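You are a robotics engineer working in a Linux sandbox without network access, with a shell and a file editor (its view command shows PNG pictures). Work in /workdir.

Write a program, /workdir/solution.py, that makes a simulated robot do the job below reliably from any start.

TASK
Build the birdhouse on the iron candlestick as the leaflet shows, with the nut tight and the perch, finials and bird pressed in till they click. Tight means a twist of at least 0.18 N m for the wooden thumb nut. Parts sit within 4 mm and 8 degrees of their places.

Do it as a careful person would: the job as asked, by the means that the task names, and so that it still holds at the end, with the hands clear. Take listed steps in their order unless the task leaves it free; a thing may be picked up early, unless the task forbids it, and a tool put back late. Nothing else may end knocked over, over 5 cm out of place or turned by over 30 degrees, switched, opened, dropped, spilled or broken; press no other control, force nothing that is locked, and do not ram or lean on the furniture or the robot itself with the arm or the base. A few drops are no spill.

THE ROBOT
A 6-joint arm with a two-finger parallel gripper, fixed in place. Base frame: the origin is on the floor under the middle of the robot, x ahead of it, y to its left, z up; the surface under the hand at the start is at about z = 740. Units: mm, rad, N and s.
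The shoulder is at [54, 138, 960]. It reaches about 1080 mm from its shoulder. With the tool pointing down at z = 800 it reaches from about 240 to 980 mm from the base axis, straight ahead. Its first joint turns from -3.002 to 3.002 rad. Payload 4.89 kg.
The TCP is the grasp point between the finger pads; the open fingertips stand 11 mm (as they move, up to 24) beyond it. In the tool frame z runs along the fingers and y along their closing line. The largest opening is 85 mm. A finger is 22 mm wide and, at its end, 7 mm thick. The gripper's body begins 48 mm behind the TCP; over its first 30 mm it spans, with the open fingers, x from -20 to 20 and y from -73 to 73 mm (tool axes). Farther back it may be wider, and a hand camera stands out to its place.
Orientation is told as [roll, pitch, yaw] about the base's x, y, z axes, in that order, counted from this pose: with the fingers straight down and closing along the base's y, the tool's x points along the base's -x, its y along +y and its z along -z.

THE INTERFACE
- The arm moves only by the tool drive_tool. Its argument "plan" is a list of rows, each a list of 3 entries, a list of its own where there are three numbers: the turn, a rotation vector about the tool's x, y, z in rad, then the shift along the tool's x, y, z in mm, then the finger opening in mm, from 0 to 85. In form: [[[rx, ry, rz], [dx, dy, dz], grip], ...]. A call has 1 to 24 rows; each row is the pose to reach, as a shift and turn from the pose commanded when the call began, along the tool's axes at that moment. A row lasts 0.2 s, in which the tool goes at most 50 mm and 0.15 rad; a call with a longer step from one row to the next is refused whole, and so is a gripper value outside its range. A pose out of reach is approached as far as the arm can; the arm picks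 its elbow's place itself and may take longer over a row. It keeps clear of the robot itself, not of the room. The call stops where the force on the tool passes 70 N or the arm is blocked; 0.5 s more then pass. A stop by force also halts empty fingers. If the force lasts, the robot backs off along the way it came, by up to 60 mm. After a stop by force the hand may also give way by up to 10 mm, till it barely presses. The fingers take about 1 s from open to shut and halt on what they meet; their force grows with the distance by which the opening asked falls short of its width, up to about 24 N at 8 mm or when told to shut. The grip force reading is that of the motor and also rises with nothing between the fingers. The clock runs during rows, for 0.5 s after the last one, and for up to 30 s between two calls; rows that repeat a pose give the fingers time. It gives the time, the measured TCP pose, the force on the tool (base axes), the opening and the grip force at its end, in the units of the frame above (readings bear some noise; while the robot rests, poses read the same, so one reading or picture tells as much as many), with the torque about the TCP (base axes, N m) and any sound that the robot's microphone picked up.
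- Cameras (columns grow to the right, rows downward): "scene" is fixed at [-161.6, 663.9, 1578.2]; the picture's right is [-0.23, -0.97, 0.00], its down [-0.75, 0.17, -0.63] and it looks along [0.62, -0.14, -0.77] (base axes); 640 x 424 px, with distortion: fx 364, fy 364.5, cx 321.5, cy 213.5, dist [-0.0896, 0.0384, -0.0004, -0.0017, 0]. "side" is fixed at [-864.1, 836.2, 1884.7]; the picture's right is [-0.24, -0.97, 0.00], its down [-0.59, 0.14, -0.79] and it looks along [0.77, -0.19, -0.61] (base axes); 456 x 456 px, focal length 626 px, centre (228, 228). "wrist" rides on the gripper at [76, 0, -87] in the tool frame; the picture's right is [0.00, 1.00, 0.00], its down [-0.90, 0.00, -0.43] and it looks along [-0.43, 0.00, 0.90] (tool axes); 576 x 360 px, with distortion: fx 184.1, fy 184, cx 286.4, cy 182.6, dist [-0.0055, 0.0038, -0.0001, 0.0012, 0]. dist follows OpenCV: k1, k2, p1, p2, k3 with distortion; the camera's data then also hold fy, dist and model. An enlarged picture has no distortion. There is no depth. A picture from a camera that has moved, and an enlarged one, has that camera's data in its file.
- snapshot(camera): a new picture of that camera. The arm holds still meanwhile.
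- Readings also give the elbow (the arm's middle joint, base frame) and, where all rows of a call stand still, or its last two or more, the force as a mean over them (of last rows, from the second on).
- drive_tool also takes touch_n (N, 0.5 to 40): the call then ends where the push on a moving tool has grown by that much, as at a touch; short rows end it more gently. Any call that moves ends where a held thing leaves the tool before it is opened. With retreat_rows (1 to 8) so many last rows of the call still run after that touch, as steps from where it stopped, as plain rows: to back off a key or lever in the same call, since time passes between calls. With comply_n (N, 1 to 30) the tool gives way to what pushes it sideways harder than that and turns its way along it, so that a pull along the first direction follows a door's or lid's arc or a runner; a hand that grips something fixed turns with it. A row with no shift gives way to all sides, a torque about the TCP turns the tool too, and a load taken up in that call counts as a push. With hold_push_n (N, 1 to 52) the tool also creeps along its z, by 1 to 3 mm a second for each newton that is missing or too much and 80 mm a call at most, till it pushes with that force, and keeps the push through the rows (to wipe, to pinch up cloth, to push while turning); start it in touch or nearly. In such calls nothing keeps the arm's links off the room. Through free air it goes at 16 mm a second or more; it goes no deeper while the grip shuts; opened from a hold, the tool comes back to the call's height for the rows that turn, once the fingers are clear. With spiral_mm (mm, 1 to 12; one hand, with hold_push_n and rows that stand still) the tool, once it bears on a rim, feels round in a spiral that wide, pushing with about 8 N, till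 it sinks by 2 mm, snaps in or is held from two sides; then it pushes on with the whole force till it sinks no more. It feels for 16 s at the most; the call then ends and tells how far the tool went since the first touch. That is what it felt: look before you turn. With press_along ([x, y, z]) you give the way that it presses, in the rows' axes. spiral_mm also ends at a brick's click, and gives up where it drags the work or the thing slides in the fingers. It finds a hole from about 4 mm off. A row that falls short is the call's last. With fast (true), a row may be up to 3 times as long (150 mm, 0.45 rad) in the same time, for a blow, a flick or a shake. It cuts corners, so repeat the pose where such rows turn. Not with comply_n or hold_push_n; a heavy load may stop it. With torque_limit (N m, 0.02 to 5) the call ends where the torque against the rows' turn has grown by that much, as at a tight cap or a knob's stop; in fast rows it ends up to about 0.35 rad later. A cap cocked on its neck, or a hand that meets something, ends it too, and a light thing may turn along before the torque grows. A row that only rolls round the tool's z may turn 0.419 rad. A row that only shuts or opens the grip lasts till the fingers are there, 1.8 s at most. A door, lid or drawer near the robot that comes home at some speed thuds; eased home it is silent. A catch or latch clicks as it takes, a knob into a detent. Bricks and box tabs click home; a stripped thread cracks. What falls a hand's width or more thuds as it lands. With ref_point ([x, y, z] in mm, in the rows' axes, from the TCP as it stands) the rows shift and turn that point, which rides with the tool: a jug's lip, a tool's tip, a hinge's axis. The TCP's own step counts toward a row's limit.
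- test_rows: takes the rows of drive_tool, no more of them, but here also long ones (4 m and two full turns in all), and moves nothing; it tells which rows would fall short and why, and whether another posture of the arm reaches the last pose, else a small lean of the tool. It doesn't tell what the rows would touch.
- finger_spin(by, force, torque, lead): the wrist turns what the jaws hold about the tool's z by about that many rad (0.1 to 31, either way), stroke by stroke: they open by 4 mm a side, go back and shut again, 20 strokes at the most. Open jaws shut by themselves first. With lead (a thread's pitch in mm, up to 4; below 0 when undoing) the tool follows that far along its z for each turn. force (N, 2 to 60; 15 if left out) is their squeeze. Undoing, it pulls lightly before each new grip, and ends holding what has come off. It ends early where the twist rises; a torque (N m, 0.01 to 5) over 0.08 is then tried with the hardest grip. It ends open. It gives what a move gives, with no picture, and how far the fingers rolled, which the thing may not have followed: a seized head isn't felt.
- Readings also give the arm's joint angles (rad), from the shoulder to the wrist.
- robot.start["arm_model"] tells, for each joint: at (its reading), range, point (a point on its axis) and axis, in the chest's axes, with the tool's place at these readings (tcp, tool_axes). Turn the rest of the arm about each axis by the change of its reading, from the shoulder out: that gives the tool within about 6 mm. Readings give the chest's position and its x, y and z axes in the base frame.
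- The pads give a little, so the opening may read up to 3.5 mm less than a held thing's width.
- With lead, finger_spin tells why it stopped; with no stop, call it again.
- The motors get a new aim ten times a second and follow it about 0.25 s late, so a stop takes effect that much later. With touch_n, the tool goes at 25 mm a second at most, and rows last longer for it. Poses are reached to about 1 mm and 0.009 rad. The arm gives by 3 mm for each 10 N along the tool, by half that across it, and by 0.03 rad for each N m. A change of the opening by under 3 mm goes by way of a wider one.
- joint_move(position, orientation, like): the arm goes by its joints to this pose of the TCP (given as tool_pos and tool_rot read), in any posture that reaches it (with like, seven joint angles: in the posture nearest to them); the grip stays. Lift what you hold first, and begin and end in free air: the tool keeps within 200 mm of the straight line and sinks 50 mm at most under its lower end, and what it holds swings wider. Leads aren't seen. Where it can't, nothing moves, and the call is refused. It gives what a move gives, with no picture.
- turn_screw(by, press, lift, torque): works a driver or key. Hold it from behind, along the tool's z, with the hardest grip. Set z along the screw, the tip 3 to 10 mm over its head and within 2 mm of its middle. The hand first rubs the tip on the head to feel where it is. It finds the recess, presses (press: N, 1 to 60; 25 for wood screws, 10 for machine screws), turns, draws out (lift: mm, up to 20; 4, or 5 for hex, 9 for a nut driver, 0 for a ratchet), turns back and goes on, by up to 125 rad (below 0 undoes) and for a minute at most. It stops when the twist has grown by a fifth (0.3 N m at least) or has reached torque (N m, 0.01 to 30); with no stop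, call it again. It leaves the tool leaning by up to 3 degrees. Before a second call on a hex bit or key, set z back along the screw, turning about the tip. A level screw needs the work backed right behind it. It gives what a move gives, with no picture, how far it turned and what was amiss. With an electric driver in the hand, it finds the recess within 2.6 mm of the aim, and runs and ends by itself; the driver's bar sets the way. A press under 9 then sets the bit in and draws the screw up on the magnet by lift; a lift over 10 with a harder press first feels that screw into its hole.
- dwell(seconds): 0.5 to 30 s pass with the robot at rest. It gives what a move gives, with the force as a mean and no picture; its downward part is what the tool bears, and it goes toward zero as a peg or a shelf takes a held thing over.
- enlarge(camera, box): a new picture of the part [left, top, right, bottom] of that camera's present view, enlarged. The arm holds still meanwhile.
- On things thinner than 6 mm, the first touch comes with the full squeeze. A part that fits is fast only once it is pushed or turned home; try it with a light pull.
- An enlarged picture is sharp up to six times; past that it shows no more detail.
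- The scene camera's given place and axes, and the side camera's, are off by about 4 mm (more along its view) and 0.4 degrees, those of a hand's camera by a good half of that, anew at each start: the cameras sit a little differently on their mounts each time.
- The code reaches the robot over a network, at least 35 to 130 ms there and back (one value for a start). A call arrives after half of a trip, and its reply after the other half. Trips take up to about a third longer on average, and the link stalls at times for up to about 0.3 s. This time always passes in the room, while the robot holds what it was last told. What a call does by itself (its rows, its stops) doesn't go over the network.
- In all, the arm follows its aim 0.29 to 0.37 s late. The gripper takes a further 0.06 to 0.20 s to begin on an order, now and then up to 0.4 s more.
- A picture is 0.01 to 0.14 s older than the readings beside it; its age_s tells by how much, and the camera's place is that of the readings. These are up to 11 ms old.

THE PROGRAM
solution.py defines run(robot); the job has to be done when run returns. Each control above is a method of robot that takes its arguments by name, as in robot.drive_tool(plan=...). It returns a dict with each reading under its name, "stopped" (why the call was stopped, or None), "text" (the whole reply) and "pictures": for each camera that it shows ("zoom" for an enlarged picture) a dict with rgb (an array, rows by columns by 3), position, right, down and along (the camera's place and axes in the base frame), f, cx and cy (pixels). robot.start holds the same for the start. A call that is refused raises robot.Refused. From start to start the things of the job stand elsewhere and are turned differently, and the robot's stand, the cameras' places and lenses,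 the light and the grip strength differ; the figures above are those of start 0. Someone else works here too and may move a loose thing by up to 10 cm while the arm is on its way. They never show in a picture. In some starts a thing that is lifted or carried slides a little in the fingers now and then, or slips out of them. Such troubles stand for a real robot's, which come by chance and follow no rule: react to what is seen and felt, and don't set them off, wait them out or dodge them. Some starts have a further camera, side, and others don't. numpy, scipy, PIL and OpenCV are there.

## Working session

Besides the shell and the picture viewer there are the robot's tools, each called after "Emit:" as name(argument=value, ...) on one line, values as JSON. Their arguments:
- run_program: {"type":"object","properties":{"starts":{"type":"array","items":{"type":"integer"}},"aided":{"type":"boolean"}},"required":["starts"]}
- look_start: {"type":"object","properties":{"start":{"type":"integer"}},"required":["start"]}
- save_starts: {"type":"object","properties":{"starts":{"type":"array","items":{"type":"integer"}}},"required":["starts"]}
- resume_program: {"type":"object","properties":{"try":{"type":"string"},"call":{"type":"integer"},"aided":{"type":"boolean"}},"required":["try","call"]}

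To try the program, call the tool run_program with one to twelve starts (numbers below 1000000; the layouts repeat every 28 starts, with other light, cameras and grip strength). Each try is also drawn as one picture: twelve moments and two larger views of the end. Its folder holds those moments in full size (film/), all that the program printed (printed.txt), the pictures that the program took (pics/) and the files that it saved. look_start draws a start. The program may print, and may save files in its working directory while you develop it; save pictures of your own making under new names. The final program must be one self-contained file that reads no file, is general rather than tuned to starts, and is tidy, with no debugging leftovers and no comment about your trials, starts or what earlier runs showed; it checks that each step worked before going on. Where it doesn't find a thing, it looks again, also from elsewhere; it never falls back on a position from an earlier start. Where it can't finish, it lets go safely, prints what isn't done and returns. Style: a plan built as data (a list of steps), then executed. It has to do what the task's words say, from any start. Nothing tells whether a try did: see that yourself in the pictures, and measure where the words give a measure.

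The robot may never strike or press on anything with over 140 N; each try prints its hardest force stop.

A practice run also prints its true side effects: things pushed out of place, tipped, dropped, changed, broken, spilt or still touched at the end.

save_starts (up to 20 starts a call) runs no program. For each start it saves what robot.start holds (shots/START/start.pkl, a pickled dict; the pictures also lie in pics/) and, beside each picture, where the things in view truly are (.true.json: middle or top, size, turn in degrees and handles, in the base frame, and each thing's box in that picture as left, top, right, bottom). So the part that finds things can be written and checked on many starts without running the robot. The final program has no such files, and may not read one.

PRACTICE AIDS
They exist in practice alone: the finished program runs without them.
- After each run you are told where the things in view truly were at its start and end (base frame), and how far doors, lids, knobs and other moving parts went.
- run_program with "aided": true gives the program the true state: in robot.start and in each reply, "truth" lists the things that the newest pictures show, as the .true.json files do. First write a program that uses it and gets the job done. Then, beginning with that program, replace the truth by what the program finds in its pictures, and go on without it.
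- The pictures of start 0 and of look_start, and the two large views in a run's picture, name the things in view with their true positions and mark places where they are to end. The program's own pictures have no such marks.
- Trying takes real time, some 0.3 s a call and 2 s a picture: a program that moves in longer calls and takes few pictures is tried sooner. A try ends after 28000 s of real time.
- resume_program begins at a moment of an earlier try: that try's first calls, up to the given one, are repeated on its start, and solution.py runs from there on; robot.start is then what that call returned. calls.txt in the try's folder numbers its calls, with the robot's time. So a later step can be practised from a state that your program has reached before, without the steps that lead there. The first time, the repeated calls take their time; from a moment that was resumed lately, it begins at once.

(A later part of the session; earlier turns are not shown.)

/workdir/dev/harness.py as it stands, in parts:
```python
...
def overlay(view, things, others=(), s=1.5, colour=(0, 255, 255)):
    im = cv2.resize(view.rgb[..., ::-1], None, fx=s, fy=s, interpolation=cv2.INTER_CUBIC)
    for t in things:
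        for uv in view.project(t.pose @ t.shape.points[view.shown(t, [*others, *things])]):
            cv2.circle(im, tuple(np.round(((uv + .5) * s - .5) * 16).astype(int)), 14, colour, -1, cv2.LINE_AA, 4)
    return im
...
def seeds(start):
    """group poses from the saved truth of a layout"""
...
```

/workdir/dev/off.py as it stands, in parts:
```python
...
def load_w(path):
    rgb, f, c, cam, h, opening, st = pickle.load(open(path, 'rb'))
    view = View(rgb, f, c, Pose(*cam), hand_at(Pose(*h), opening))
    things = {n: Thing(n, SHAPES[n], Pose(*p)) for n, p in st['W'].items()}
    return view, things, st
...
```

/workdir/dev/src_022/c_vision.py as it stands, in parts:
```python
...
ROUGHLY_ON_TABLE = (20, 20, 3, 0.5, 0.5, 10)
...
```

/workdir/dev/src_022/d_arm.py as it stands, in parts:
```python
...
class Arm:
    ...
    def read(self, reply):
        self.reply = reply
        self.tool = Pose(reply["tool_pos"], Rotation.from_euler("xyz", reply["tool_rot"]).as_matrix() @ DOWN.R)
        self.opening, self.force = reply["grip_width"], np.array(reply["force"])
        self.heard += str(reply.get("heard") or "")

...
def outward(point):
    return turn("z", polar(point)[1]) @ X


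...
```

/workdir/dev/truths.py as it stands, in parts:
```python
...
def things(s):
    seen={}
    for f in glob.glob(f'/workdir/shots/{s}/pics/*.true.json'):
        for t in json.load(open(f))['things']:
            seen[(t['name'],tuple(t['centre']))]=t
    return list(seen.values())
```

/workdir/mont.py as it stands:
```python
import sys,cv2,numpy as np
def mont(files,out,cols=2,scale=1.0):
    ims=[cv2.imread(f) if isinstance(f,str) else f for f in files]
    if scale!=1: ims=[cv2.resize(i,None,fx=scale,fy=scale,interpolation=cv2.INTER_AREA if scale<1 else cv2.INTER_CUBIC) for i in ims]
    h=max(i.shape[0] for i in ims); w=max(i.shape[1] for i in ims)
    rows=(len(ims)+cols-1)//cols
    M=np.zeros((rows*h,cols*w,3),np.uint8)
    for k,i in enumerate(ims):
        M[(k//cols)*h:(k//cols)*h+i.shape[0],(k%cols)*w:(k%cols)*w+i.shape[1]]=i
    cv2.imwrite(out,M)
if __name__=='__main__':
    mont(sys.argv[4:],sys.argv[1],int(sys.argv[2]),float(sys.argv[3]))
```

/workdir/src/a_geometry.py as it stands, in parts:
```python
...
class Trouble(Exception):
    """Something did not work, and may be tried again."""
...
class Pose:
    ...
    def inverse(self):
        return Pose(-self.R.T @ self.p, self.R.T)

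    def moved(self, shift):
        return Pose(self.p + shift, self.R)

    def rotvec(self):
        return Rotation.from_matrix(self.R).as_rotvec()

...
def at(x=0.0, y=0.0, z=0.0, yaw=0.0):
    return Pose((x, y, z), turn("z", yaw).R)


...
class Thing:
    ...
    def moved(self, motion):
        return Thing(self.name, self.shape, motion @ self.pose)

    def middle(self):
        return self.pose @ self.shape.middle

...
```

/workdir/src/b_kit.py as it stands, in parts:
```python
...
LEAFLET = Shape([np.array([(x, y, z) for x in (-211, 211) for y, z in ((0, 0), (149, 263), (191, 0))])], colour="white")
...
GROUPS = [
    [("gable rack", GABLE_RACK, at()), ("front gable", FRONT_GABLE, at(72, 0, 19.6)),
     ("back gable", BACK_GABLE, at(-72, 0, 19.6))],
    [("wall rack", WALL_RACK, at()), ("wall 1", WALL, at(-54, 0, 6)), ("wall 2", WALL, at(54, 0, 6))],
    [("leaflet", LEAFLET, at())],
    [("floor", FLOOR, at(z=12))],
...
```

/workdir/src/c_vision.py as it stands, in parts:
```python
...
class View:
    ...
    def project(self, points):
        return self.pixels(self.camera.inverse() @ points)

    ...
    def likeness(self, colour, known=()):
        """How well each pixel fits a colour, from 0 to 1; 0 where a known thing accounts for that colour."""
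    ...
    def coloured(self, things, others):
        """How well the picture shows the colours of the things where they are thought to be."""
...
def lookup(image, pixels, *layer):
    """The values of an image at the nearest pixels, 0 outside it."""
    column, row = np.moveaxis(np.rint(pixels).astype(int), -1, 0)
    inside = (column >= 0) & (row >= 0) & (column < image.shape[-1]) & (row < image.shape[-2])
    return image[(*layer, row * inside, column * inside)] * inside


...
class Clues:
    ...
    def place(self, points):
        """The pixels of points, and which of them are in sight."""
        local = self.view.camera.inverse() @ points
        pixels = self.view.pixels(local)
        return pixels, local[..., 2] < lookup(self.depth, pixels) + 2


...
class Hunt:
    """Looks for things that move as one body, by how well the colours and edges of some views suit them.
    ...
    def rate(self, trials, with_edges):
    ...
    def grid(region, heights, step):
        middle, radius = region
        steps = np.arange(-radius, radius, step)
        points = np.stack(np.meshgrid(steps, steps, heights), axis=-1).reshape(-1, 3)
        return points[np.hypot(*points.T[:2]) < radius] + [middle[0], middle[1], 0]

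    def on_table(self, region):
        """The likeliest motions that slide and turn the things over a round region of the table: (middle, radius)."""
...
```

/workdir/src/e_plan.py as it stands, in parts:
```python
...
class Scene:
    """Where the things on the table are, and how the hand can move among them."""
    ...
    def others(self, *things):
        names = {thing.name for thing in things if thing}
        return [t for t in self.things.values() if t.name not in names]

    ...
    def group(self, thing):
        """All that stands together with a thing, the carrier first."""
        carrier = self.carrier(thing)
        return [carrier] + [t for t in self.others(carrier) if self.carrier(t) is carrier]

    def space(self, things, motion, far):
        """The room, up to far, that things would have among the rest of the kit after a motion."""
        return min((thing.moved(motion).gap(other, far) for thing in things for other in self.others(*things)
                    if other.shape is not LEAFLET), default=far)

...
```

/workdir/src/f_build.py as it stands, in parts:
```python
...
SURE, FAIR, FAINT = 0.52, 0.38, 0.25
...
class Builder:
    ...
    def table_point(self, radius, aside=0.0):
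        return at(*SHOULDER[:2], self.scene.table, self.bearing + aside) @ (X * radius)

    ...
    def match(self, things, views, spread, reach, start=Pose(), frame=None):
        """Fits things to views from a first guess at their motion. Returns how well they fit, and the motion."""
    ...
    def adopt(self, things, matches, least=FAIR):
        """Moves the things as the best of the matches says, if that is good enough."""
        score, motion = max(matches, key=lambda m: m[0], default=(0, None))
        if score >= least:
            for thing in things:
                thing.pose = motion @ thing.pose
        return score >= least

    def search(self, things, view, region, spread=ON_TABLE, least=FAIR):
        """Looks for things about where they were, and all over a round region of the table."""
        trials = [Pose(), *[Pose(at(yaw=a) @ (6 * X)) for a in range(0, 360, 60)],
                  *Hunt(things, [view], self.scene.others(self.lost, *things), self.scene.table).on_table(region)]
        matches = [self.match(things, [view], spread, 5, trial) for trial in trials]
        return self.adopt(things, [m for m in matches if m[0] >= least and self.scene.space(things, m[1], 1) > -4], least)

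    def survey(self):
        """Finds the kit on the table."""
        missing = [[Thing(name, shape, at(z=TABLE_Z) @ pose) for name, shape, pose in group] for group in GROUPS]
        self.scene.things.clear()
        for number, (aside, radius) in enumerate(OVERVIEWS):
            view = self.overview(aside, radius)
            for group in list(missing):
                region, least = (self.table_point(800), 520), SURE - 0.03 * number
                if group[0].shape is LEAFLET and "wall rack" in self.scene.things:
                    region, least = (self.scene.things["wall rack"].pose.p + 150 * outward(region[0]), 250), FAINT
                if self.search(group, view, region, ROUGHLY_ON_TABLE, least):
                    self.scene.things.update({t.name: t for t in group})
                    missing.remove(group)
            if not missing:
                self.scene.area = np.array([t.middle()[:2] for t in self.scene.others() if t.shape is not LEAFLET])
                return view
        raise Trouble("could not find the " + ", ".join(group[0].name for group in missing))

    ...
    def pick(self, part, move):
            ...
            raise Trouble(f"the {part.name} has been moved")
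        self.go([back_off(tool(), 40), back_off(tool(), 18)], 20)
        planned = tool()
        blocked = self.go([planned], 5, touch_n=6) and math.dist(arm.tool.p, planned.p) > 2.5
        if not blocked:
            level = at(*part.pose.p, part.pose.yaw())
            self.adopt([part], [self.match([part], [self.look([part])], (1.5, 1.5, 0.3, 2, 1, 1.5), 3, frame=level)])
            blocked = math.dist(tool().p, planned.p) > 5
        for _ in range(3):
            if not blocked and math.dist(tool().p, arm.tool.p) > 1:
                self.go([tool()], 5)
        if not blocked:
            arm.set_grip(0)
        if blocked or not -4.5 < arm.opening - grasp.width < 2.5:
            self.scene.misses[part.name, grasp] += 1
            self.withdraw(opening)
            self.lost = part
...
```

```bash
cd /workdir && tail -c +20001 src/f_build.py; cat dev/harness.py dev/log.py
```

```text
.1, 0.1, 1), 3)], SURE)
        if base.shape in (FRONT_GABLE, ROOF):
            self.adopt([base], [self.match([base], [self.look([base])], (1, 1, 0.3, 1.5, 0.5, 1), 2)], SURE)

    def set(self, spot, goal, out, short=0.0):
        """Slides the part into its spot by touch, or to a little short of that; where it catches, tries aside."""
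        def left():
            return (self.held.pose.p - goal.p) @ out

        for nudge in NUDGES:
            self.go([(goal @ at(*nudge) @ self.grasp.tool).moved(out * (spot.depth + 3))], 8)
            before, touched = math.inf, False
            while short + 2 < left() < before - 0.5:
                before, way = left(), left() - short if short else left() + 5
                touched = self.go([self.arm.aim.moved(-out * way)], 2 if way < 35 else 4, touch_n=6)
            if left() <= short + 2 and (touched or short):
                return
            self.go([self.arm.aim.moved(out * (spot.depth + 4 - left()))], 6)
            if not touched:
                break
        self.go([drawn_in(self.arm.aim.moved(out * 10))], 10)
        raise Trouble(f"the {self.held.name} does not go in")

    def screw(self, spot, goal, out):
        """Sets the nut on the stud and spins it tight."""
        tool = (goal @ self.grasp.tool).moved(out * spot.depth)
        self.go([tool.moved(out * 4)], 8)
        self.go([tool.moved(-out * 4)], 2, touch_n=4)
        nut, self.held = self.held, None
        for _ in range(5):
            self.arm.spin(by=31, force=15, torque=0.25, lead=1.25)
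            if self.arm.reply["stopped"]:
                break
        if "torque" not in (self.arm.reply["stopped"] or ""):
            self.lost = nut
            self.withdraw(self.arm.opening)
            raise Trouble("the nut does not come tight")

    def click(self, spot, goal, out):
        """Sets a peg in its hole and presses till it clicks. A gable leans back as it is pressed: the peg goes along."""
        arm, base = self.arm, self.scene.things[spot.base]
        level = base.shape is FRONT_GABLE

        def leaning(degrees):
            return about(base.pose @ at(y=6), turn("x", math.degrees(math.asin(out[2])) - degrees)) if level else Pose()

        def presses_home(lean, start):
            for depth in np.arange(0, 7.5 if level else 12, 1.2):
                self.go([leaning(lean) @ start.moved(-out * depth)], 2)
                if "snap" in arm.heard or "click" in arm.heard:
                    return True
                if arm.force @ out > (5 if level else 20):
                    return False

        arm.heard = ""
        self.set(spot, goal, out, 2.5)
        start = arm.aim
        if any(presses_home(lean, start) for lean in GABLE_LEANS):
            if level:
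                self.go([leaning(0) @ goal @ self.grasp.tool], 2)
            return
        self.go([start, start.moved(out * (spot.depth + 12))], 4)
        raise Trouble(f"the {self.held.name} does not click")

    def lay_down(self):
        """Lowers the part in the hand onto a free place of the table and lets it go."""
        arm, part = self.arm, self.held
        lowest = min(part.corners()[:, 2].min(), hand_at(arm.tool, arm.opening).corners()[:, 2].min())
        above = arm.aim.moved(self.scene.free_place(part) + 30 * Z - np.r_[part.middle()[:2], lowest])
        self.travel(above)
        self.go([above.moved(-50 * Z)], 3, touch_n=4)
        self.lost = part
        self.withdraw(arm.opening + APPROACH_GAP)

    def check(self, part, spot):
        """Looks whether the part sits in its spot."""
        part.pose = self.scene.pose_of(spot)
        spread = (0.7, 0.7, 3, 0.1, 0.1, 0.1) if part.shape is NUT else (2, 2, 1, 2, 2, 2)
        seen = self.adopt([part], [self.match([part], [self.look([part])], spread, 3)], SURE)
        return seen and self.scene.sits_in(part, spot)

    # -- following the plan

    def get_ready(self):
        for attempt in range(3):
            try:
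                self.calibrate(self.survey())
                return
            except Trouble as trouble:
                last = trouble
        raise last

    def choose_move(self, part, goal):
        """How to pick a part up and where to take it; a rack that stands too far off is drawn nearer first."""
        move, rack = self.scene.next_move(part, goal), self.scene.carrier(part)
        if (not move or move.grasp.shallow) and rack.shape in (GABLE_RACK, WALL_RACK) and rack.name not in self.drawn:
            self.draw_nearer(rack)
            move = self.scene.next_move(part, goal)
        if not move:
            self.lost = part
            raise Trouble(f"the hand cannot get at the {part.name}")
        return move

    def do(self, step):
        """Takes a part to its spot, by as many moves as that needs, till it is seen to sit there."""
        scene = self.scene
        if step.shape is FLOOR:
            self.face_robot(scene.things[step.spot.base])
        part = min((t for t in scene.others(*self.built.values()) if t.shape is step.shape),
                   key=lambda t: polar(t.pose.p)[0])
        choices, fastened, last = [], False, Trouble(f"the {part.name} does not stay in its place")
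        for _ in range(ATTEMPTS):
            try:
                if self.held and not choices:
                    self.lay_down()
                if self.lost:
                    self.recover(step.spot)
                spot = scene.spots.get(part.name)
                if (spot is step.spot and step.finish == "set") or (fastened and spot and spot.pose is step.spot.pose):
                    self.built[step] = part
                    return
                if self.held:
                    wanted = choices.pop(0)
                    self.examine()
                else:
                    move, fastened = self.choose_move(part, step.spot), False
                    wanted = [move.spot, step.spot]
                    choices = [wanted, []]
                    self.pick(part, move)
                spot, goal, out = self.line_up(wanted)
                finish = step.finish if spot is step.spot else "set"
                getattr(self, finish)(spot, goal, out)
                fastened = finish != "set"
                self.withdraw(max(self.arm.grip, self.arm.opening + RELEASE_GAP))
                if self.check(part, spot):
                    scene.spots[part.name] = spot
                else:
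                    self.lost = part
            except Trouble as trouble:
                last = trouble
        raise last

    def inspect(self):
        """Looks at the finished house from several sides. Returns the steps whose parts are not seen in their places."""
        scene, house = self.scene, self.scene.group(self.built[PLAN[0]])
        views, amiss = list(itertools.islice(self.scans(house[0].pose @ (150 * Z), 110), 3)), []
        self.adopt(house, [self.match(house, views, (3, 3, 0.3, 0.1, 0.1, 2), 3)])
        for step, part in self.built.items():
            if sum(len(view.shown(part, house)) for view in views) > 0.3 * len(part.shape.points):
                seen = self.adopt([part], [self.match([part], views, (2, 2, 2, 2, 2, 2), 3)], FAINT)
                shift, angle = misplacement(part, scene.pose_of(step.spot))
                if not seen or shift > 4 or angle > 8:
                    amiss.append(step)
        return amiss

    def stand_clear(self):
        if self.held:
            self.lay_down()
        self.go(rise(self.arm.aim, self.scene.table + 380), 30)

    def face_robot(self, candlestick):
        """Of the four ways that the house can sit on the square boss, chooses the one with its front to the robot."""
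        candlestick.pose = max((candlestick.pose @ at(yaw=a) for a in (0, 90, 180, 270)),
                               key=lambda pose: pose.R[:, 1] @ outward(pose.p))


def run(robot):
    builder = Builder(robot)
    try:
        builder.get_ready()
        for step in PLAN:
            builder.do(step)
        undone = builder.inspect()
    except (Trouble, Failure, robot.Refused) as trouble:
        print(f"Stopped: {trouble}.")
        undone = [step for step in PLAN if step not in builder.built]
    try:
        builder.stand_clear()
    except (Trouble, robot.Refused) as trouble:
        print(f"The hand is not clear: {trouble}.")
    print("Not done: " + ", ".join(step.label for step in undone) + "." if undone else "The birdhouse is built.")


# ---- dev harness
import pickle as _pk, os as _os, time as _time
np.set_printoptions(precision=2, suppress=True, linewidth=170)
Pose.__repr__ = lambda s: f"<{s.p} {Rotation.from_matrix(s.R).as_euler('xyz', degrees=True)}>"
_N = [0]
def overlay(view, things, others=(), s=1.5, colour=(0, 255, 255)):
    im = cv2.resize(view.rgb[..., ::-1], None, fx=s, fy=s, interpolation=cv2.INTER_CUBIC)
    for t in things:
        for uv in view.project(t.pose @ t.shape.points[view.shown(t, [*others, *things])]):
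            cv2.circle(im, tuple(np.round(((uv + .5) * s - .5) * 16).astype(int)), 14, colour, -1, cv2.LINE_AA, 4)
    return im
def show(view, things, others=(), tag=''):
    _N[0] += 1
    cv2.imwrite(f'v{_N[0]:03d}_{tag.replace(" ", "_")}.jpg', overlay(view, things, others), [1, 88])
def say(arm, tag=''):
    r = arm.reply
    extra = {k: v for k, v in r.items() if k not in ('stopped', 'time_s', 'tool_pos', 'tool_rot', 'force', 'torque', 'grip_width', 'gripper_force', 'joint angles', 'elbow', 'chest position', 'chest axes', 'text', 'pictures', 'truth', 'arm_model') and not k.startswith(('joints allow', 'stopped in'))}
    print(tag, '| t', r['time_s'], arm.tool @ DOWN.inverse(), 'F', arm.force, 'T', r.get('torque'), 'w', arm.opening, 'gf', r.get('gripper_force'), 'stop', (r['stopped'] or '')[:75], extra or '')
def scene_view(arm, point, size=250, cam='scene'):
    c = arm.robot.start['pictures'][cam] if cam in arm.robot.start['pictures'] else None
    U, _, V = np.linalg.svd(np.array([c['right'], c['down'], c['along']], float).T); P = Pose(c['position'], U @ V)
    l = P.inverse() @ np.asarray(point, float); uv = l[:2] / l[2]
    if 'dist' in c: r2 = uv @ uv; uv = uv * (1 + c['dist'][0] * r2 + c['dist'][1] * r2 * r2)
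    uv = uv * c['f'] + [c['cx'], c['cy']]; wh = np.array(c['rgb'].shape[1::-1], float); h = wh / 2 * min(1, max(1 / 6, size * c['f'] / l[2] / wh[1]))
    uv = np.clip(uv, h, wh - h)
    p = arm.robot.enlarge(camera=cam, box=[float(v) for v in np.r_[uv - h, uv + h]])['pictures']['zoom']
    U, _, V = np.linalg.svd(np.array([p['right'], p['down'], p['along']], float).T)
    return View(p['rgb'], p['f'], (p['cx'] - .5, p['cy'] - .5), Pose(p['position'], U @ V), Thing('none', NUT, at()))
def seeds(start):
    """group poses from the saved truth of a layout"""
    import json, glob
    T = {}
    for f in glob.glob(f'/workdir/shots/{start % 28}/pics/*.true.json'):
        for t in json.load(open(f))['things']: T[(t['name'], tuple(t['centre']))] = t
    T = list(T.values()); z = 740.4
    def all_(n): return [t for t in T if n in t['name']]
    def P(t): return at(*t['centre'][:2], z, t['yaw'])
    def mean(ts): return at(*np.mean([t['centre'][:2] for t in ts], 0), z, ts[0]['yaw'])
    G = {'floor': P(all_('floor')[0]) @ at(0, 22), 'candlestick': P(all_('candle')[0]), 'nut': P(all_('nut')[0]), 'roof': P(all_('roof')[0]),
         'gable rack': mean(all_('gable')) @ at(0, -2.5), 'wall rack': mean(all_('wall')), 'picket rack': mean(all_('picket'))}
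    if all_('perch'): G['tray'] = P(all_('perch')[0]) @ at(24, 40)
    return {n: Thing(n, s, G[g[0][0]] @ p) for g in GROUPS if g[0][0] in G for n, s, p in g}
def which(robot):
    """layout number, from the truth of an aided run"""
    c = [t for t in robot.start['truth'] if 'candle' in t['name'] or 'roof' in t['name'] or 'floor' in t['name']][0]
    n = 'candlestick' if 'candle' in c['name'] else 'roof' if 'roof' in c['name'] else 'floor'
    return min(range(14), key=lambda s: np.linalg.norm(seeds(s)[n].middle()[:2] - c['centre'][:2]) + abs(seeds(s)[n].pose.yaw() - c['yaw']))
def dump(out, name='views.pkl'):
    _pk.dump({k: [(v.rgb, v.focal, v.centre, (v.camera.p, v.camera.R), (v.hand.pose.p, v.hand.pose.R)) for v in vs] for k, vs in out.items()}, open(name, 'wb'))


# ---- dev logging
import traceback as _tb, sys as _sys
_LOG = open('log.txt', 'w'); _CALLS = [0]; _T0 = _time.time()
def log(*a): print(*a, file=_LOG, flush=True)
class Spy:
    def __init__(s, r): s.r, s.start, s.Refused = r, r.start, r.Refused
    def __getattr__(s, n):
        def call(**k):
            d = getattr(s.r, n)(**k); _CALLS[0] += 1
            if n not in ('enlarge', 'dwell') or d.get('heard'):
                o = {a: b for a, b in k.items() if a != 'plan'}
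                log(f"    #{_CALLS[0]} t{d['time_s']} {n[:5]} {len(k.get('plan', []))} {o or ''} p{d['tool_pos']} F{d['force']} w{d['grip_width']}", (d['stopped'] or '')[:60], d.get('heard') or '', d['text'][-330:] if 'spiral_mm' in k else '')
            return d
        return call
def _pp(P): return ' '.join('%.1f' % v for v in P.p) + ' / ' + ' '.join('%.1f' % v for v in np.degrees(P.rotvec()))
def _wrap(cls, name, before=None, after=None):
    f = getattr(cls, name)
    def g(self, *a, **k):
        c = before(self, *a, **k) if before else None
        try: r = f(self, *a, **k)
        except Trouble as e:
            if not getattr(e, 'told', 0): e.told = 1; log('  !!', name, type(e).__name__, e); print(f'#{_CALLS[0]}', name, type(e).__name__, e)
            raise
        if after: after(self, r, c, *a, **k)
        return r
    setattr(cls, name, g)
_LAST = {}
def _m(self, r, c, things, views, *a, **k): _LAST['views'] = views
_wrap(Builder, 'match', after=_m)
def _ab(self, things, matches, least=FAIR): return things[0].pose
def _aa(self, r, c, things, matches, least=FAIR):
    for v in _LAST.get('views', []):
        if v.rgb.shape[1] < 1000: show(v, things, self.scene.others(*things), _sys._getframe(2).f_code.co_name + '_' + things[0].name + ('' if r else '_FAIL'))
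    log(f'  v{_N[0]} {_sys._getframe(2).f_code.co_name} {things[0].name}', 'ok' if r else 'FAIL', ' '.join('%.2f' % m[0] for m in matches[:1] + sorted(matches[1:], key=lambda m: -m[0])[:4]), '|', _pp(c.inverse() @ things[0].pose))
_wrap(Builder, 'adopt', _ab, _aa)
_VIEWS = []
def _la(self, r, c, *a, **k):
    _pk.dump((r.rgb, r.focal, r.centre, (r.camera.p, r.camera.R), (r.hand.pose.p, r.hand.pose.R), self.arm.opening, _state(self)), open(f'w{_CALLS[0]:04d}.pkl', 'wb'))
def _state(b):
    t = lambda P: (P.p, P.R)
    return dict(W={n: t(x.pose) for n, x in b.scene.things.items()}, spots={n: s and (s.base, t(s.pose), s.depth, s.play) for n, s in b.scene.spots.items()}, table=b.scene.table, mount=t(b.arm.mount), aim=t(b.arm.aim), grip=b.arm.grip,
                held=b.held and b.held.name, lost=b.lost and b.lost.name, grasp=b.grasp and (t(b.grasp.tool), b.grasp.width, b.grasp.cost, b.grasp.shallow), snug=b.snug, drawn=b.drawn, fixed=t(b.arm.fixed), built={PLAN.index(s): x.name for s, x in b.built.items()}, bearing=b.bearing, area=b.scene.area)
def restore(b, st):
    shapes = {n: s for g in GROUPS for n, s, p in g}
    b.scene.things = {n: Thing(n, shapes[n], Pose(*p)) for n, p in st['W'].items()}
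    b.scene.spots = {n: Spot(s[0], Pose(*s[1]), *s[2:]) for n, s in st['spots'].items() if s}
    b.scene.table, b.arm.mount, b.arm.aim, b.arm.grip, b.bearing, b.scene.area = st['table'], Pose(*st['mount']), Pose(*st['aim']), st['grip'], st['bearing'], st['area']
    T = b.scene.things
    b.snug, b.drawn = st.get('snug', 0.5), st.get('drawn', set())
    if 'fixed' in st: b.arm.fixed = Pose(*st['fixed'])
    b.held, b.lost, b.grasp, b.built = T.get(st['held']), T.get(st['lost']), st['grasp'] and Grasp(Pose(*st['grasp'][0]), *st['grasp'][1:]), {PLAN[i]: T[n] for i, n in st['built'].items()}
_wrap(Builder, 'look', after=_la); _wrap(Builder, 'overview', after=_la)
def _sv(self, r, c): cv2.imwrite('survey.jpg', overlay(r, self.scene.others(), s=1)[::-1, ::-1])
_wrap(Builder, 'survey', after=_sv)
_wrap(Builder, 'calibrate', after=lambda self, r, c, *a: log('  mount', _pp(CAMERA_MOUNT.inverse() @ self.arm.mount), 'table %.1f' % self.scene.table, 'fixed', _pp(_LAST['fixed'].inverse() @ self.arm.fixed)))
def _pb(self, part, move):
    z, y = (part.pose @ move.stance.same @ move.grasp.tool).R[:, 2], (part.pose @ move.stance.same @ move.grasp.tool).R[:, 1]
    log(f'PICK {part.name} -> {move.spot.base} cost {move.cost:.1f} off {math.degrees(math.acos(-z[2])):.0f} lean {math.degrees(math.asin(y[2])):.0f} w{move.grasp.width:.0f} play {move.stance.lean.angle():.0f} real {_time.time() - _T0:.0f}')
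_wrap(Builder, 'pick', _pb)
for _n in ('screw', 'travel', 'examine', 'locate', 'choose_move', 'lay_down'): _wrap(Builder, _n)
def _ra(self, r, c, goal):
    sp = self.scene.spots.get(c.name); t = f"found {c.name} at {c.middle().round()} up {c.pose.R[2].round(2)} in {sp and sp.base}"; log('RECOVERED', t); print(f'#{_CALLS[0]}', t)
_wrap(Builder, 'recover', before=lambda self, goal: (log('RECOVER', self.lost.name, _pp(self.lost.pose)), self.lost)[1], after=_ra)
_wrap(Builder, 'draw_nearer', before=lambda self, rack: (log('DRAW', rack.name), rack.pose)[1], after=lambda self, r, c, rack: log('  drawn', _pp(c.inverse() @ rack.pose)))
_wrap(Builder, 'snugness', after=lambda self, r, c, view: log('  snug %.2f of %.2f' % (r, self.snug)))
def _sl(self, r, c, points, margin=12.0, camera='wrist'):
    if camera == 'scene': _pk.dump((r.rgb, r.focal, r.centre, (r.camera.p, r.camera.R), (r.hand.pose.p, r.hand.pose.R), self.opening, _state(_B[0])), open(f's{_CALLS[0]:04d}.pkl', 'wb'))
_B = []
_wrap(Builder, '__init__', after=lambda self, *a: (_B.clear(), _B.append(self), _LAST.update(fixed=self.arm.fixed)))
_wrap(Arm, 'look', after=_sl)
_wrap(Builder, 'line_up', after=lambda self, r, c, *a: log('  lined up for', r[0].base))
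_wrap(Builder, 'check', after=lambda self, r, c, part, spot: log('  check', r, '%.1f %.1f' % misplacement(part, self.scene.pose_of(spot))))
for _n in ('set', 'click'): _wrap(Builder, _n, after=lambda self, r, c, spot, goal, *a: log('  left', _pp(goal.inverse() @ self.held.pose)))
_go = Builder.go
def _g(self, *a, **k):
    try: return _go(self, *a, **k)
    except Trouble as e:
        _pk.dump(_state(self), open(f'drop_{_CALLS[0]}.pkl', 'wb')); raise
Builder.go = _g
def _db(self, step): _pk.dump(_state(self), open(f'step{PLAN.index(step):02d}_{_CALLS[0]}.pkl', 'wb')); log('STEP', PLAN.index(step), 'call', _CALLS[0])
_wrap(Builder, 'do', _db)
_run = run
def run(robot):
    try: _run(Spy(robot))
    except Exception: print(_tb.format_exc()[-700:])
    print('calls', _CALLS[0], 'real %.0f' % (_time.time() - _T0))
```

```bash
cd /workdir && cat dev/r17.sh dev/q17.py dev/q18.py dev/off.py; cat dev/r14.sh dev/q13.py dev/q14.py; ls runs | tail -40
```

```text
export OMP_NUM_THREADS=1 OPENBLAS_NUM_THREADS=1; (timeout 570 python3 -u dev/q17.py 022_start7 022_start3 022_start5 022_start6 > /tmp/a.txt 2>&1 &  timeout 570 python3 -u dev/q17.py 019_start1 019_start2 019_start8 019_start9 > /tmp/b.txt 2>&1; wait); cat /tmp/a.txt /tmp/b.txt
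exec(open('dev/off.py').read())
import time
for run in sys.argv[1:]:
    view,_,st=load_w(sorted(glob.glob(f'runs/{run}/w*.pkl'))[0]); S=seeds(int(run.split('start')[1])); t0=time.time()
    b=Builder.__new__(Builder); b.scene=Scene(740.); b.held=b.lost=None; b.bearing=st['bearing']; out=[]
    def ov(*a):
        if out: raise Trouble('second')
        out.append(1); return view
    b.overview=ov; sc={}
    ad=Builder.adopt
    def adopt(things,matches,least=FAIR):
        sc[things[0].name]=sorted([round(float(m[0]),2) for m in matches])[::-1]; return ad(b,things,matches,least)
    b.adopt=adopt
    try: b.survey()
    except Trouble as e: print('  missing')
    T=b.scene.things
    print(run,'%.0fs'%(time.time()-t0),' '.join(f"{n[:6]} {np.linalg.norm((T[n].middle()-S[n].middle())[:2]) if n in S and n in T else -1:.0f}/{(sc[n] or [0])[0]}x{len(sc[n])}" for n in sc),flush=True)
exec(open('dev/off.py').read())
rows=[]
for run,name in (('022_start6','roof'),('019_start1','roof'),('019_start2','candlestick'),('019_start9','picket rack')):
    view,_,st=load_w(sorted(glob.glob(f'runs/{run}/w*.pkl'))[0]); S=seeds(int(run.split('start')[1]))
    b=Builder.__new__(Builder); b.scene=Scene(740.); b.held=b.lost=None; b.bearing=st['bearing']
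    gi=[g[0][0] for g in GROUPS].index(name)
    b.scene.things={n:S[n] for g in GROUPS[:gi] for n,_,_ in g if n in S}
    g=[Thing(n,s,at(z=740)@p) for n,s,p in GROUPS[gi]]
    true=S[name].pose@g[0].pose.inverse()
    sc,m=b.match(g,[view],ROUGHLY_ON_TABLE,5,true)
    h=Hunt(g,[view],b.scene.others(),740)
    def tr(m): return np.r_[m@h.anchor,m.rotvec()][None]
    print(run,name,'true %.2f'%sc,'rate',h.rate(tr(m),False),h.rate(tr(m),True))
    im=view.rgb[...,::-1].copy()
    for m in h.on_table((b.table_point(800),520)):
        sc,m2=b.match(g,[view],ROUGHLY_ON_TABLE,5,m); print('  ',m@g[0].pose,'%.2f'%sc,h.rate(tr(m),False),h.rate(tr(m),True))
        for t in g:
            for uv in view.project(m@t.pose@t.shape.points[view.shown(t.moved(m),[])]): cv2.circle(im,uv.astype(int),1,(0,255,255),-1)
    lk=(np.dstack([h.clues[0].colours[h.key.shape.colour]]*2+[h.clues[0].edges.max(0)])*255).astype(np.uint8)
    rows.append(cv2.resize(np.hstack([im[::-1,::-1],lk[::-1,::-1]]),None,fx=.55,fy=.55,interpolation=cv2.INTER_AREA))
cv2.imwrite('pics/m.jpg',np.vstack(rows))
import glob,sys,pickle
sys.path.insert(0,'/workdir')
for f in sorted(glob.glob('/workdir/src/*.py'))+['/workdir/dev/harness.py']: exec(compile(open(f).read(),f,'exec'))
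from mont import mont
def load(path):
    D=pickle.load(open(path,'rb'))
    return {k:[View(r,f,c,Pose(*cam),hand_at(Pose(*h),85)) for r,f,c,cam,h in vs] for k,vs in D.items()}
def old(p):
    T=Pose(*p['tool']); return View(p['rgb'],p['f'],(p['cx']-.5,p['cy']-.5),T@CAMERA_MOUNT,hand_at(T,p['w']))

class _B: pass
SHAPES = {n: s for g in GROUPS for n, s, p in g}
def load_w(path):
    rgb, f, c, cam, h, opening, st = pickle.load(open(path, 'rb'))
    view = View(rgb, f, c, Pose(*cam), hand_at(Pose(*h), opening))
    things = {n: Thing(n, SHAPES[n], Pose(*p)) for n, p in st['W'].items()}
    return view, things, st
def scene_of(st):
    sc = Scene(st['table']); sc.things = {n: Thing(n, SHAPES[n], Pose(*p)) for n, p in st['W'].items()}
    sc.spots = {n: s and Spot(s[0], Pose(*s[1]), *s[2:]) for n, s in st['spots'].items()}
    return sc
export OMP_NUM_THREADS=1 OPENBLAS_NUM_THREADS=1; (timeout 570 python3 -u dev/q14.py pics/m1.png 022_start3 022_start6 > /tmp/a.txt 2>&1 &  timeout 570 python3 -u dev/q14.py pics/m2.png 022_start5 > /tmp/b.txt 2>&1; wait); cat /tmp/a.txt /tmp/b.txt; python3 -c "
import cv2,numpy as np;cv2.imwrite('pics/m.jpg',np.vstack([cv2.imread('pics/m1.png'),cv2.imread('pics/m2.png')]))"
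exec(open('dev/off.py').read())
def cases(runs):
    for run in runs:
        m=CAMERA_MOUNT@Pose(*pickle.load(open(f'runs/{run}/recal.pkl','rb'))[0])
        for l in open(f'runs/{run}/log.txt'):
            if l.startswith('SCANS'):
                w=l.split()[1:]; calls=[int(x) for x in w if x.isdigit() and int(x)>9]; name=' '.join(w[:len(w)-len(calls)])
                V=[load_w(f'runs/{run}/w{c:04d}.pkl') for c in calls]
                for v,_,_ in V: v.camera=v.hand.pose@m
                yield run,name,[v for v,_,_ in V],V[-1][1],V[-1][2]
if __name__=='__main__':
    ims=[]
    for run,name,views,T,st in cases(['022_start3','022_start5','022_start6']):
        im=cv2.resize(views[1].rgb[::-1,::-1,::-1],(440,275)); cv2.putText(im,run[-1]+' '+name,(5,18),0,.6,(0,255,255),2); ims.append(im)
    while len(ims)%4: ims.append(ims[0]*0)
    cv2.imwrite('pics/m.jpg',np.vstack([np.hstack(ims[i:i+4]) for i in range(0,len(ims),4)]))
exec(open('dev/q13.py').read().split("if __name__")[0])
import time
ims=[]
for run,name,views,T,st in cases(sys.argv[2:]):
    b=Builder.__new__(Builder); b.scene=scene_of(st); b.held=None; part=b.lost=b.scene.things[name]
    t0=time.time(); h=Hunt([part],views,b.scene.others(part),740); t1=time.time()
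    tr=h.anywhere((part.middle(),210),900); t2=time.time()
    ms=sorted([b.match([part],views,(5,5,5,10,10,10),5,m,Pose(part.middle())) for m in tr],key=lambda m:-m[0])
    ms=[m for m in ms if buried(m[1]@part.pose@part.shape.inner,b.scene.others(part),740).mean()<.3] or ms
    best=part.moved(ms[0][1])
    alt=[(round(float(q),2),)+tuple(round(x) for x in misplacement(part.moved(m),best.pose)) for q,m in ms]
    print(run[-1],name,'%.0f %.0f %.0f s'%(t1-t0,t2-t1,time.time()-t2),'%.2f'%ms[0][0],'n',sum(a[1]<2 and a[2]<6 for a in alt),'alt',[a for a in alt if a[1]>=2 or a[2]>=6][:2],'low %.1f'%(best.corners()[:,2].min()-740),'up',best.pose.R[2],flush=True)
    row=[]
    for v in views[:2]:
        c=v.project(best.middle()); r=max(40,1.3*best.shape.radius*v.focal/math.dist(v.camera.p,best.middle()))
        im=cv2.warpAffine(overlay(v,[best],b.scene.others(part),s=3),np.c_[np.eye(2)*100/r/3,100-c*100/r],(200,200),flags=cv2.INTER_AREA)[::-1,::-1].copy(); cv2.putText(im,run[-1]+' '+name+' %.2f'%ms[0][0],(3,14),0,.45,(255,255,255),1); row.append(im)
    ims.append(np.hstack(row))
while len(ims)%4: ims.append(ims[0]*0)
cv2.imwrite(sys.argv[1],np.vstack([np.hstack(ims[i:i+4]) for i in range(0,len(ims),4)]))
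002_start1
003_start0
004_start0
005_start0
006_start0
007_start0
008_start0
009_start0
010_start0
011_start0
012_start0
013_start0
014_start0
015_start0
016_start0
016_start1
016_start2
016_start3
016_start4
016_start5
017_start1
017_start10
017_start7
018_start1
018_start2
018_start3
019_start1
019_start2
019_start3
019_start5
019_start6
019_start7
019_start8
019_start9
020_start2
021_start2
022_start3
022_start5
022_start6
022_start7
```

```bash
cd /workdir && cat > dev/q19.py <<'E'
exec(open('dev/off.py').read())
run=sys.argv[1]
view,_,st=load_w(sorted(glob.glob(f'runs/{run}/w*.pkl'))[0]); S=seeds(int(run.split('start')[1]))
rows=[]
for name in sys.argv[2:]:
    b=Builder.__new__(Builder); b.scene=Scene(740.); b.held=b.lost=None; b.bearing=st['bearing']
    gi=[g[0][0] for g in GROUPS].index(name)
    b.scene.things={n:S[n] for g in GROUPS[:gi] for n,_,_ in g if n in S}
    g=[Thing(n,s,at(z=740)@p) for n,s,p in GROUPS[gi]]
    true=S[name].pose@g[0].pose.inverse()
    print(name,S[name].pose)
    for r in (2,3,5,8,12):
        sc,m=b.match(g,[view],ROUGHLY_ON_TABLE,r,true); print('  true reach',r,'%.2f'%sc,m@g[0].pose, 'col %.2f'%view.coloured([t.moved(m) for t in g],b.scene.others()))
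    h=Hunt(g,[view],b.scene.others(),740)
    def tr(m): return np.r_[m@h.anchor,m.rotvec()][None]
    print(' rate',h.rate(tr(m),False),h.rate(tr(m),True))
    for m in h.on_table((b.table_point(800),520)):
        sc,m2=b.match(g,[view],ROUGHLY_ON_TABLE,5,m); print('  ',m@g[0].pose,'%.2f'%sc,h.rate(tr(m),False),h.rate(tr(m),True), 'space %.1f'%b.scene.space(g,m2,1))
cv2.imwrite('pics/m.jpg',overlay(view,list(S.values()),s=1)[::-1,::-1])
E
timeout 500 python3 -u dev/q19.py 019_start9 'wall rack' 'picket rack'
```

```text
wall rack <[707.  583.5 740.4] [  0.   0. -29.]>
  true reach 2 0.37 <[706.73 584.49 741.07] [  0.2   -0.33 -28.68]> col 0.96
  true reach 3 0.36 <[706.71 584.49 741.09] [  0.2   -0.33 -28.68]> col 0.96
  true reach 5 0.37 <[706.71 584.59 740.96] [  0.19  -0.35 -28.69]> col 0.97
  true reach 8 0.56 <[704.8  586.73 739.74] [  0.17   0.11 -28.21]> col 1.00
  true reach 12 0.56 <[704.81 586.73 739.74] [  0.16   0.11 -28.21]> col 1.00
 rate [0.64] [0.39]
   <[707.24 589.29 740.  ] [  0.     0.   151.26]> 0.44 [0.66] [0.4] space 1.0
   <[705.73 589.45 740.  ] [  0.     0.   -28.01]> 0.44 [0.65] [0.4] space 1.0
   <[717.84 596.05 740.  ] [  0.     0.   -31.34]> 0.31 [0.57] [0.35] space 1.0
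   <[720.03 595.   740.  ] [  0.     0.   152.16]> 0.31 [0.57] [0.32] space 1.0
   <[714.08 593.56 740.  ] [  0.     0.   131.16]> 0.27 [0.42] [0.25] space 1.0
   <[704.41 597.27 740.  ] [  0.    0.  158.9]> 0.21 [0.52] [0.22] space 1.0
   <[716.97 605.93 740.  ] [  0.     0.   -36.93]> 0.17 [0.42] [0.21] space 1.0
   <[701.79 581.98 740.  ] [  0.     0.   128.07]> 0.23 [0.4] [0.21] space 1.0
   <[687.17 598.98 740.  ] [  0.   0. -28.]> 0.19 [0.5] [0.2] space 1.0
   <[725.57 589.22 740.  ] [  0.     0.   140.53]> 0.16 [0.44] [0.19] space 1.0
picket rack <[731.   325.83 740.4 ] [  0.   0. -37.]>
  true reach 2 0.37 <[729.92 326.58 739.4 ] [ -0.19   0.24 -37.91]> col 0.99
  true reach 3 0.35 <[729.38 326.72 740.05] [ -0.22   0.24 -37.73]> col 0.99
  true reach 5 0.34 <[727.72 327.61 742.76] [  0.09   0.28 -36.82]> col 0.99
  true reach 8 0.78 <[729.35 329.57 742.53] [  0.04   0.22 -36.8 ]> col 0.99
  true reach 12 0.78 <[729.35 329.57 742.53] [  0.04   0.22 -36.81]> col 0.99
 rate [0.53] [0.31]
   <[733.7  330.59 740.  ] [  0.     0.   -38.22]> 0.78 [0.53] [0.32] space 1.0
   <[733.84 329.95 740.  ] [  0.     0.   145.26]> 0.78 [0.53] [0.31] space 1.0
   <[684.02 761.08 740.  ] [ 0.    0.   51.76]> 0.33 [0.48] [0.31] space 1.0
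   <[697.21 773.41 740.  ] [   0.      0.   -134.46]> 0.34 [0.48] [0.3] space 1.0
   <[677.41 761.12 740.  ] [ 0.    0.   45.79]> 0.31 [0.48] [0.3] space 1.0
   <[774.6  902.88 740.  ] [   0.      0.   -125.32]> 0.29 [0.44] [0.29] space 1.0
   <[703.74 782.84 740.  ] [   0.      0.   -134.23]> 0.27 [0.43] [0.29] space 1.0
   <[785.87 920.6  740.  ] [   0.      0.   -126.89]> 0.24 [0.46] [0.28] space 1.0
   <[749.93 684.06 740.  ] [ 0.   0.  41.9]> 0.29 [0.47] [0.27] space 1.0
   <[722.36 727.14 740.  ] [ 0.    0.   47.28]> 0.33 [0.52] [0.26] space 1.0
```

View /workdir/pics/m.jpg

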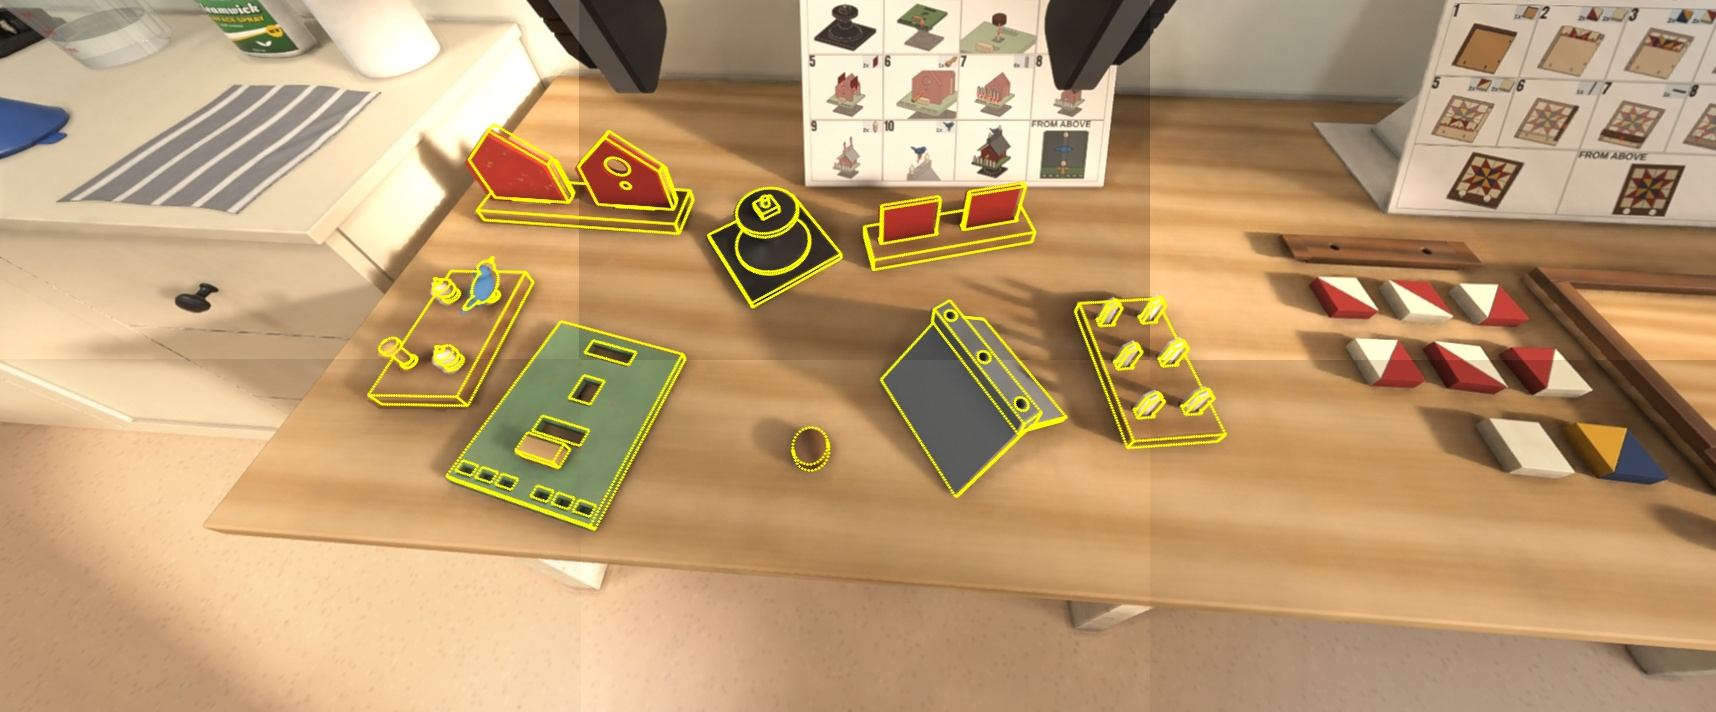

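```bash
cd /workdir && python3 - <<'E'
import re
p='src/f_build.py'; s=open(p).read()
s=s.replace("""        matches = [self.match(things, [view], spread, 5, trial) for trial in trials]
        return self.adopt(things, [m for m in matches if m[0] >= least and self.scene.space(things, m[1], 1) > -4], least)
""","""        matches = [self.match(things, [view], spread, reach, trial) for trial in trials for reach in (4, 9)]
        matches = [m for m in matches if m[0] >= least and self.scene.space(things, m[1], 1) > -4]
        return self.adopt(things, matches, least)
""")
s=s.replace("""                if group[0].shape is LEAFLET and "wall rack" in self.scene.things:
                    region, least = (self.scene.things["wall rack"].pose.p + 150 * outward(region[0]), 250), FAINT
""","""                if group[0].shape is LEAFLET:
                    if "wall rack" not in self.scene.things:
                        continue
                    region, least = (self.scene.things["wall rack"].pose.p + 150 * outward(region[0]), 250), FAINT
""")
s=s.replace("for attempt in range(3):","for _ in range(3):")
open(p,'w').write(s)
E
sh dev/r17.sh
```

```text
022_start7 35s gable  2/0.7x2 wall r 3/0.78x4 leafle -1/0.87x20 floor 0/0.66x2 candle 2/0.56x8 roof 3/0.77x4 picket 3/0.73x2 tray 1/0.64x2 nut 2/0.83x20
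022_start3 39s gable  1/0.83x2 wall r 3/0.87x4 leafle -1/0.58x17 floor 3/0.66x2 candle 1/0.75x8 roof 2/0.84x4 picket 3/0.78x2 tray 2/0.66x2 nut 2/0.85x20
022_start5 38s gable  3/0.68x2 wall r 4/0.65x4 leafle -1/0.81x18 floor 4/0.66x2 candle 5/0.66x8 roof 4/0.69x4 picket 4/0.73x2 tray 7/0.62x2 nut 2/0.82x20
022_start6 37s gable  1/0.72x2 wall r 1/0.76x6 leafle -1/0.88x20 floor 1/0.78x3 candle 2/0.64x8 roof 1/0.68x4 picket 1/0.81x2 tray 2/0.73x2 nut 1/0.87x20
019_start1 35s gable  2/0.79x2 wall r 3/0.74x5 leafle -1/0.9x18 floor 3/0.66x1 candle 2/0.59x7 roof 1/0.79x4 picket 1/0.68x4 tray 4/0.61x2 nut 4/0.83x20
019_start2 39s gable  2/0.68x2 wall r 0/0.62x4 leafle -1/0.86x19 floor 1/0.64x2 candle 4/0.68x8 roof 1/0.58x4 picket 1/0.74x2 tray 3/0.65x2 nut 2/0.84x20
019_start8 38s gable  3/0.83x4 wall r 3/0.84x4 leafle -1/0.9x20 floor 3/0.65x2 candle 4/0.7x8 roof 3/0.78x4 picket 3/0.79x4 tray 4/0.67x3 nut 2/0.82x20
  missing
019_start9 36s gable  5/0.8x2 wall r 4/0.56x2 leafle -1/0.9x19 floor 2/0.65x2 candle 5/0.65x8 roof 3/0.73x4 picket -1/0x0 tray 5/0.68x2 nut 2/0.84x20
```

```bash
cd /workdir && cat > dev/q20.py <<'E'
exec(open('dev/off.py').read())
run=sys.argv[1]
view,_,st=load_w(sorted(glob.glob(f'runs/{run}/w*.pkl'))[0]); S=seeds(int(run.split('start')[1]))
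b=Builder.__new__(Builder); b.scene=Scene(740.); b.held=b.lost=None; b.bearing=st['bearing']; out=[]
def ov(*a):
    if out: raise Trouble('second')
    out.append(1); return view
b.overview=ov
try: b.survey()
except Trouble: pass
print({n:t.pose for n,t in b.scene.things.items() if n=='leaflet'})
name=sys.argv[2]; gi=[g[0][0] for g in GROUPS].index(name)
g=[Thing(n,s,at(z=740)@p) for n,s,p in GROUPS[gi]]
true=S[name].pose@g[0].pose.inverse()
sc,m=b.match(g,[view],ROUGHLY_ON_TABLE,9,true); print(sc, m@g[0].pose, b.scene.space(g,m,1))
h=Hunt(g,[view],b.scene.others(),740)
def tr(m): return np.r_[m@h.anchor,m.rotvec()][None]
print(' rate',h.rate(tr(m),False),h.rate(tr(m),True))
clues=h.clues[0]; region=(b.table_point(800),520); spots=h.grid(region,h.anchor[2:],h.step)
colour, size = clues.colours[h.key.shape.colour], (round(4 * h.key.shape.radius * clues.scale),) * 2
contrast = (colour - cv2.blur(colour, size)) * (cv2.blur(clues.view.likeness("wood"), size) > 0.05)
pixels, seen = clues.place(spots); merit = seen * lookup(contrast, pixels)
print((merit>.15).sum(), np.sort(-merit)[1499], [round(float(merit[np.linalg.norm(spots[:,:2]-t.moved(m).middle()[:2],axis=1)<7].max()),2) for t in g[1:]])
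for m in h.on_table(region):
    sc,m2=b.match(g,[view],ROUGHLY_ON_TABLE,9,m); print('  ',m@g[0].pose,'%.2f'%sc,h.rate(tr(m),False),h.rate(tr(m),True), 'space %.1f'%b.scene.space(g,m2,1))
im=view.rgb[...,::-1].copy()
for uv in view.project(spots[np.argsort(-merit)[:1500]]): cv2.circle(im,uv.astype(int),1,(255,0,255),-1)
cv2.imwrite('pics/m.jpg',cv2.resize(np.vstack([im[::-1,::-1],np.dstack([(colour*255).astype(np.uint8)]*3)[::-1,::-1]]),None,fx=.7,fy=.7,interpolation=cv2.INTER_AREA))
E
timeout 500 python3 -u dev/q20.py 019_start9 'picket rack'
```

```text
{'leaflet': <[781.66 641.66 742.89] [ -0.07  -0.11 -41.3 ]>}
0.7806198860381816 <[729.35 329.57 742.53] [  0.04   0.22 -36.81]> 1
 rate [0.53] [0.31]
1655 -0.1594603 [0.77, 0.74, 0.79, 0.7, 0.75, 0.7]
   <[ 790.25 1026.92  740.  ] [   0.      0.   -125.14]> 0.23 [0.53] [0.25] space 1.0
   <[ 782.89 1017.39  740.  ] [   0.      0.   -125.43]> 0.25 [0.51] [0.24] space 1.0
   <[ 777.23 1008.83  740.  ] [   0.     0.  -125.3]> 0.29 [0.48] [0.22] space 1.0
   <[ 814.11 1036.51  740.  ] [  0.     0.   -77.64]> 0.16 [0.52] [0.19] space 1.0
   <[ 819.38 1044.51  740.  ] [  0.     0.   -78.67]> 0.17 [0.53] [0.19] space 1.0
   <[ 810.33 1028.47  740.  ] [  0.     0.   -75.19]> 0.19 [0.51] [0.19] space 1.0
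   <[ 825.56 1055.62  740.  ] [  0.     0.   -76.72]> 0.13 [0.53] [0.19] space 1.0
   <[ 824.84 1054.73  740.  ] [  0.     0.   -58.99]> 0.20 [0.49] [0.17] space 1.0
   <[ 836.04 1059.21  740.  ] [  0.     0.   -52.91]> 0.24 [0.49] [0.17] space 1.0
   <[ 798.3  1067.13  740.  ] [  0.     0.   -30.33]> 0.15 [0.59] [0.17] space 1.0
```

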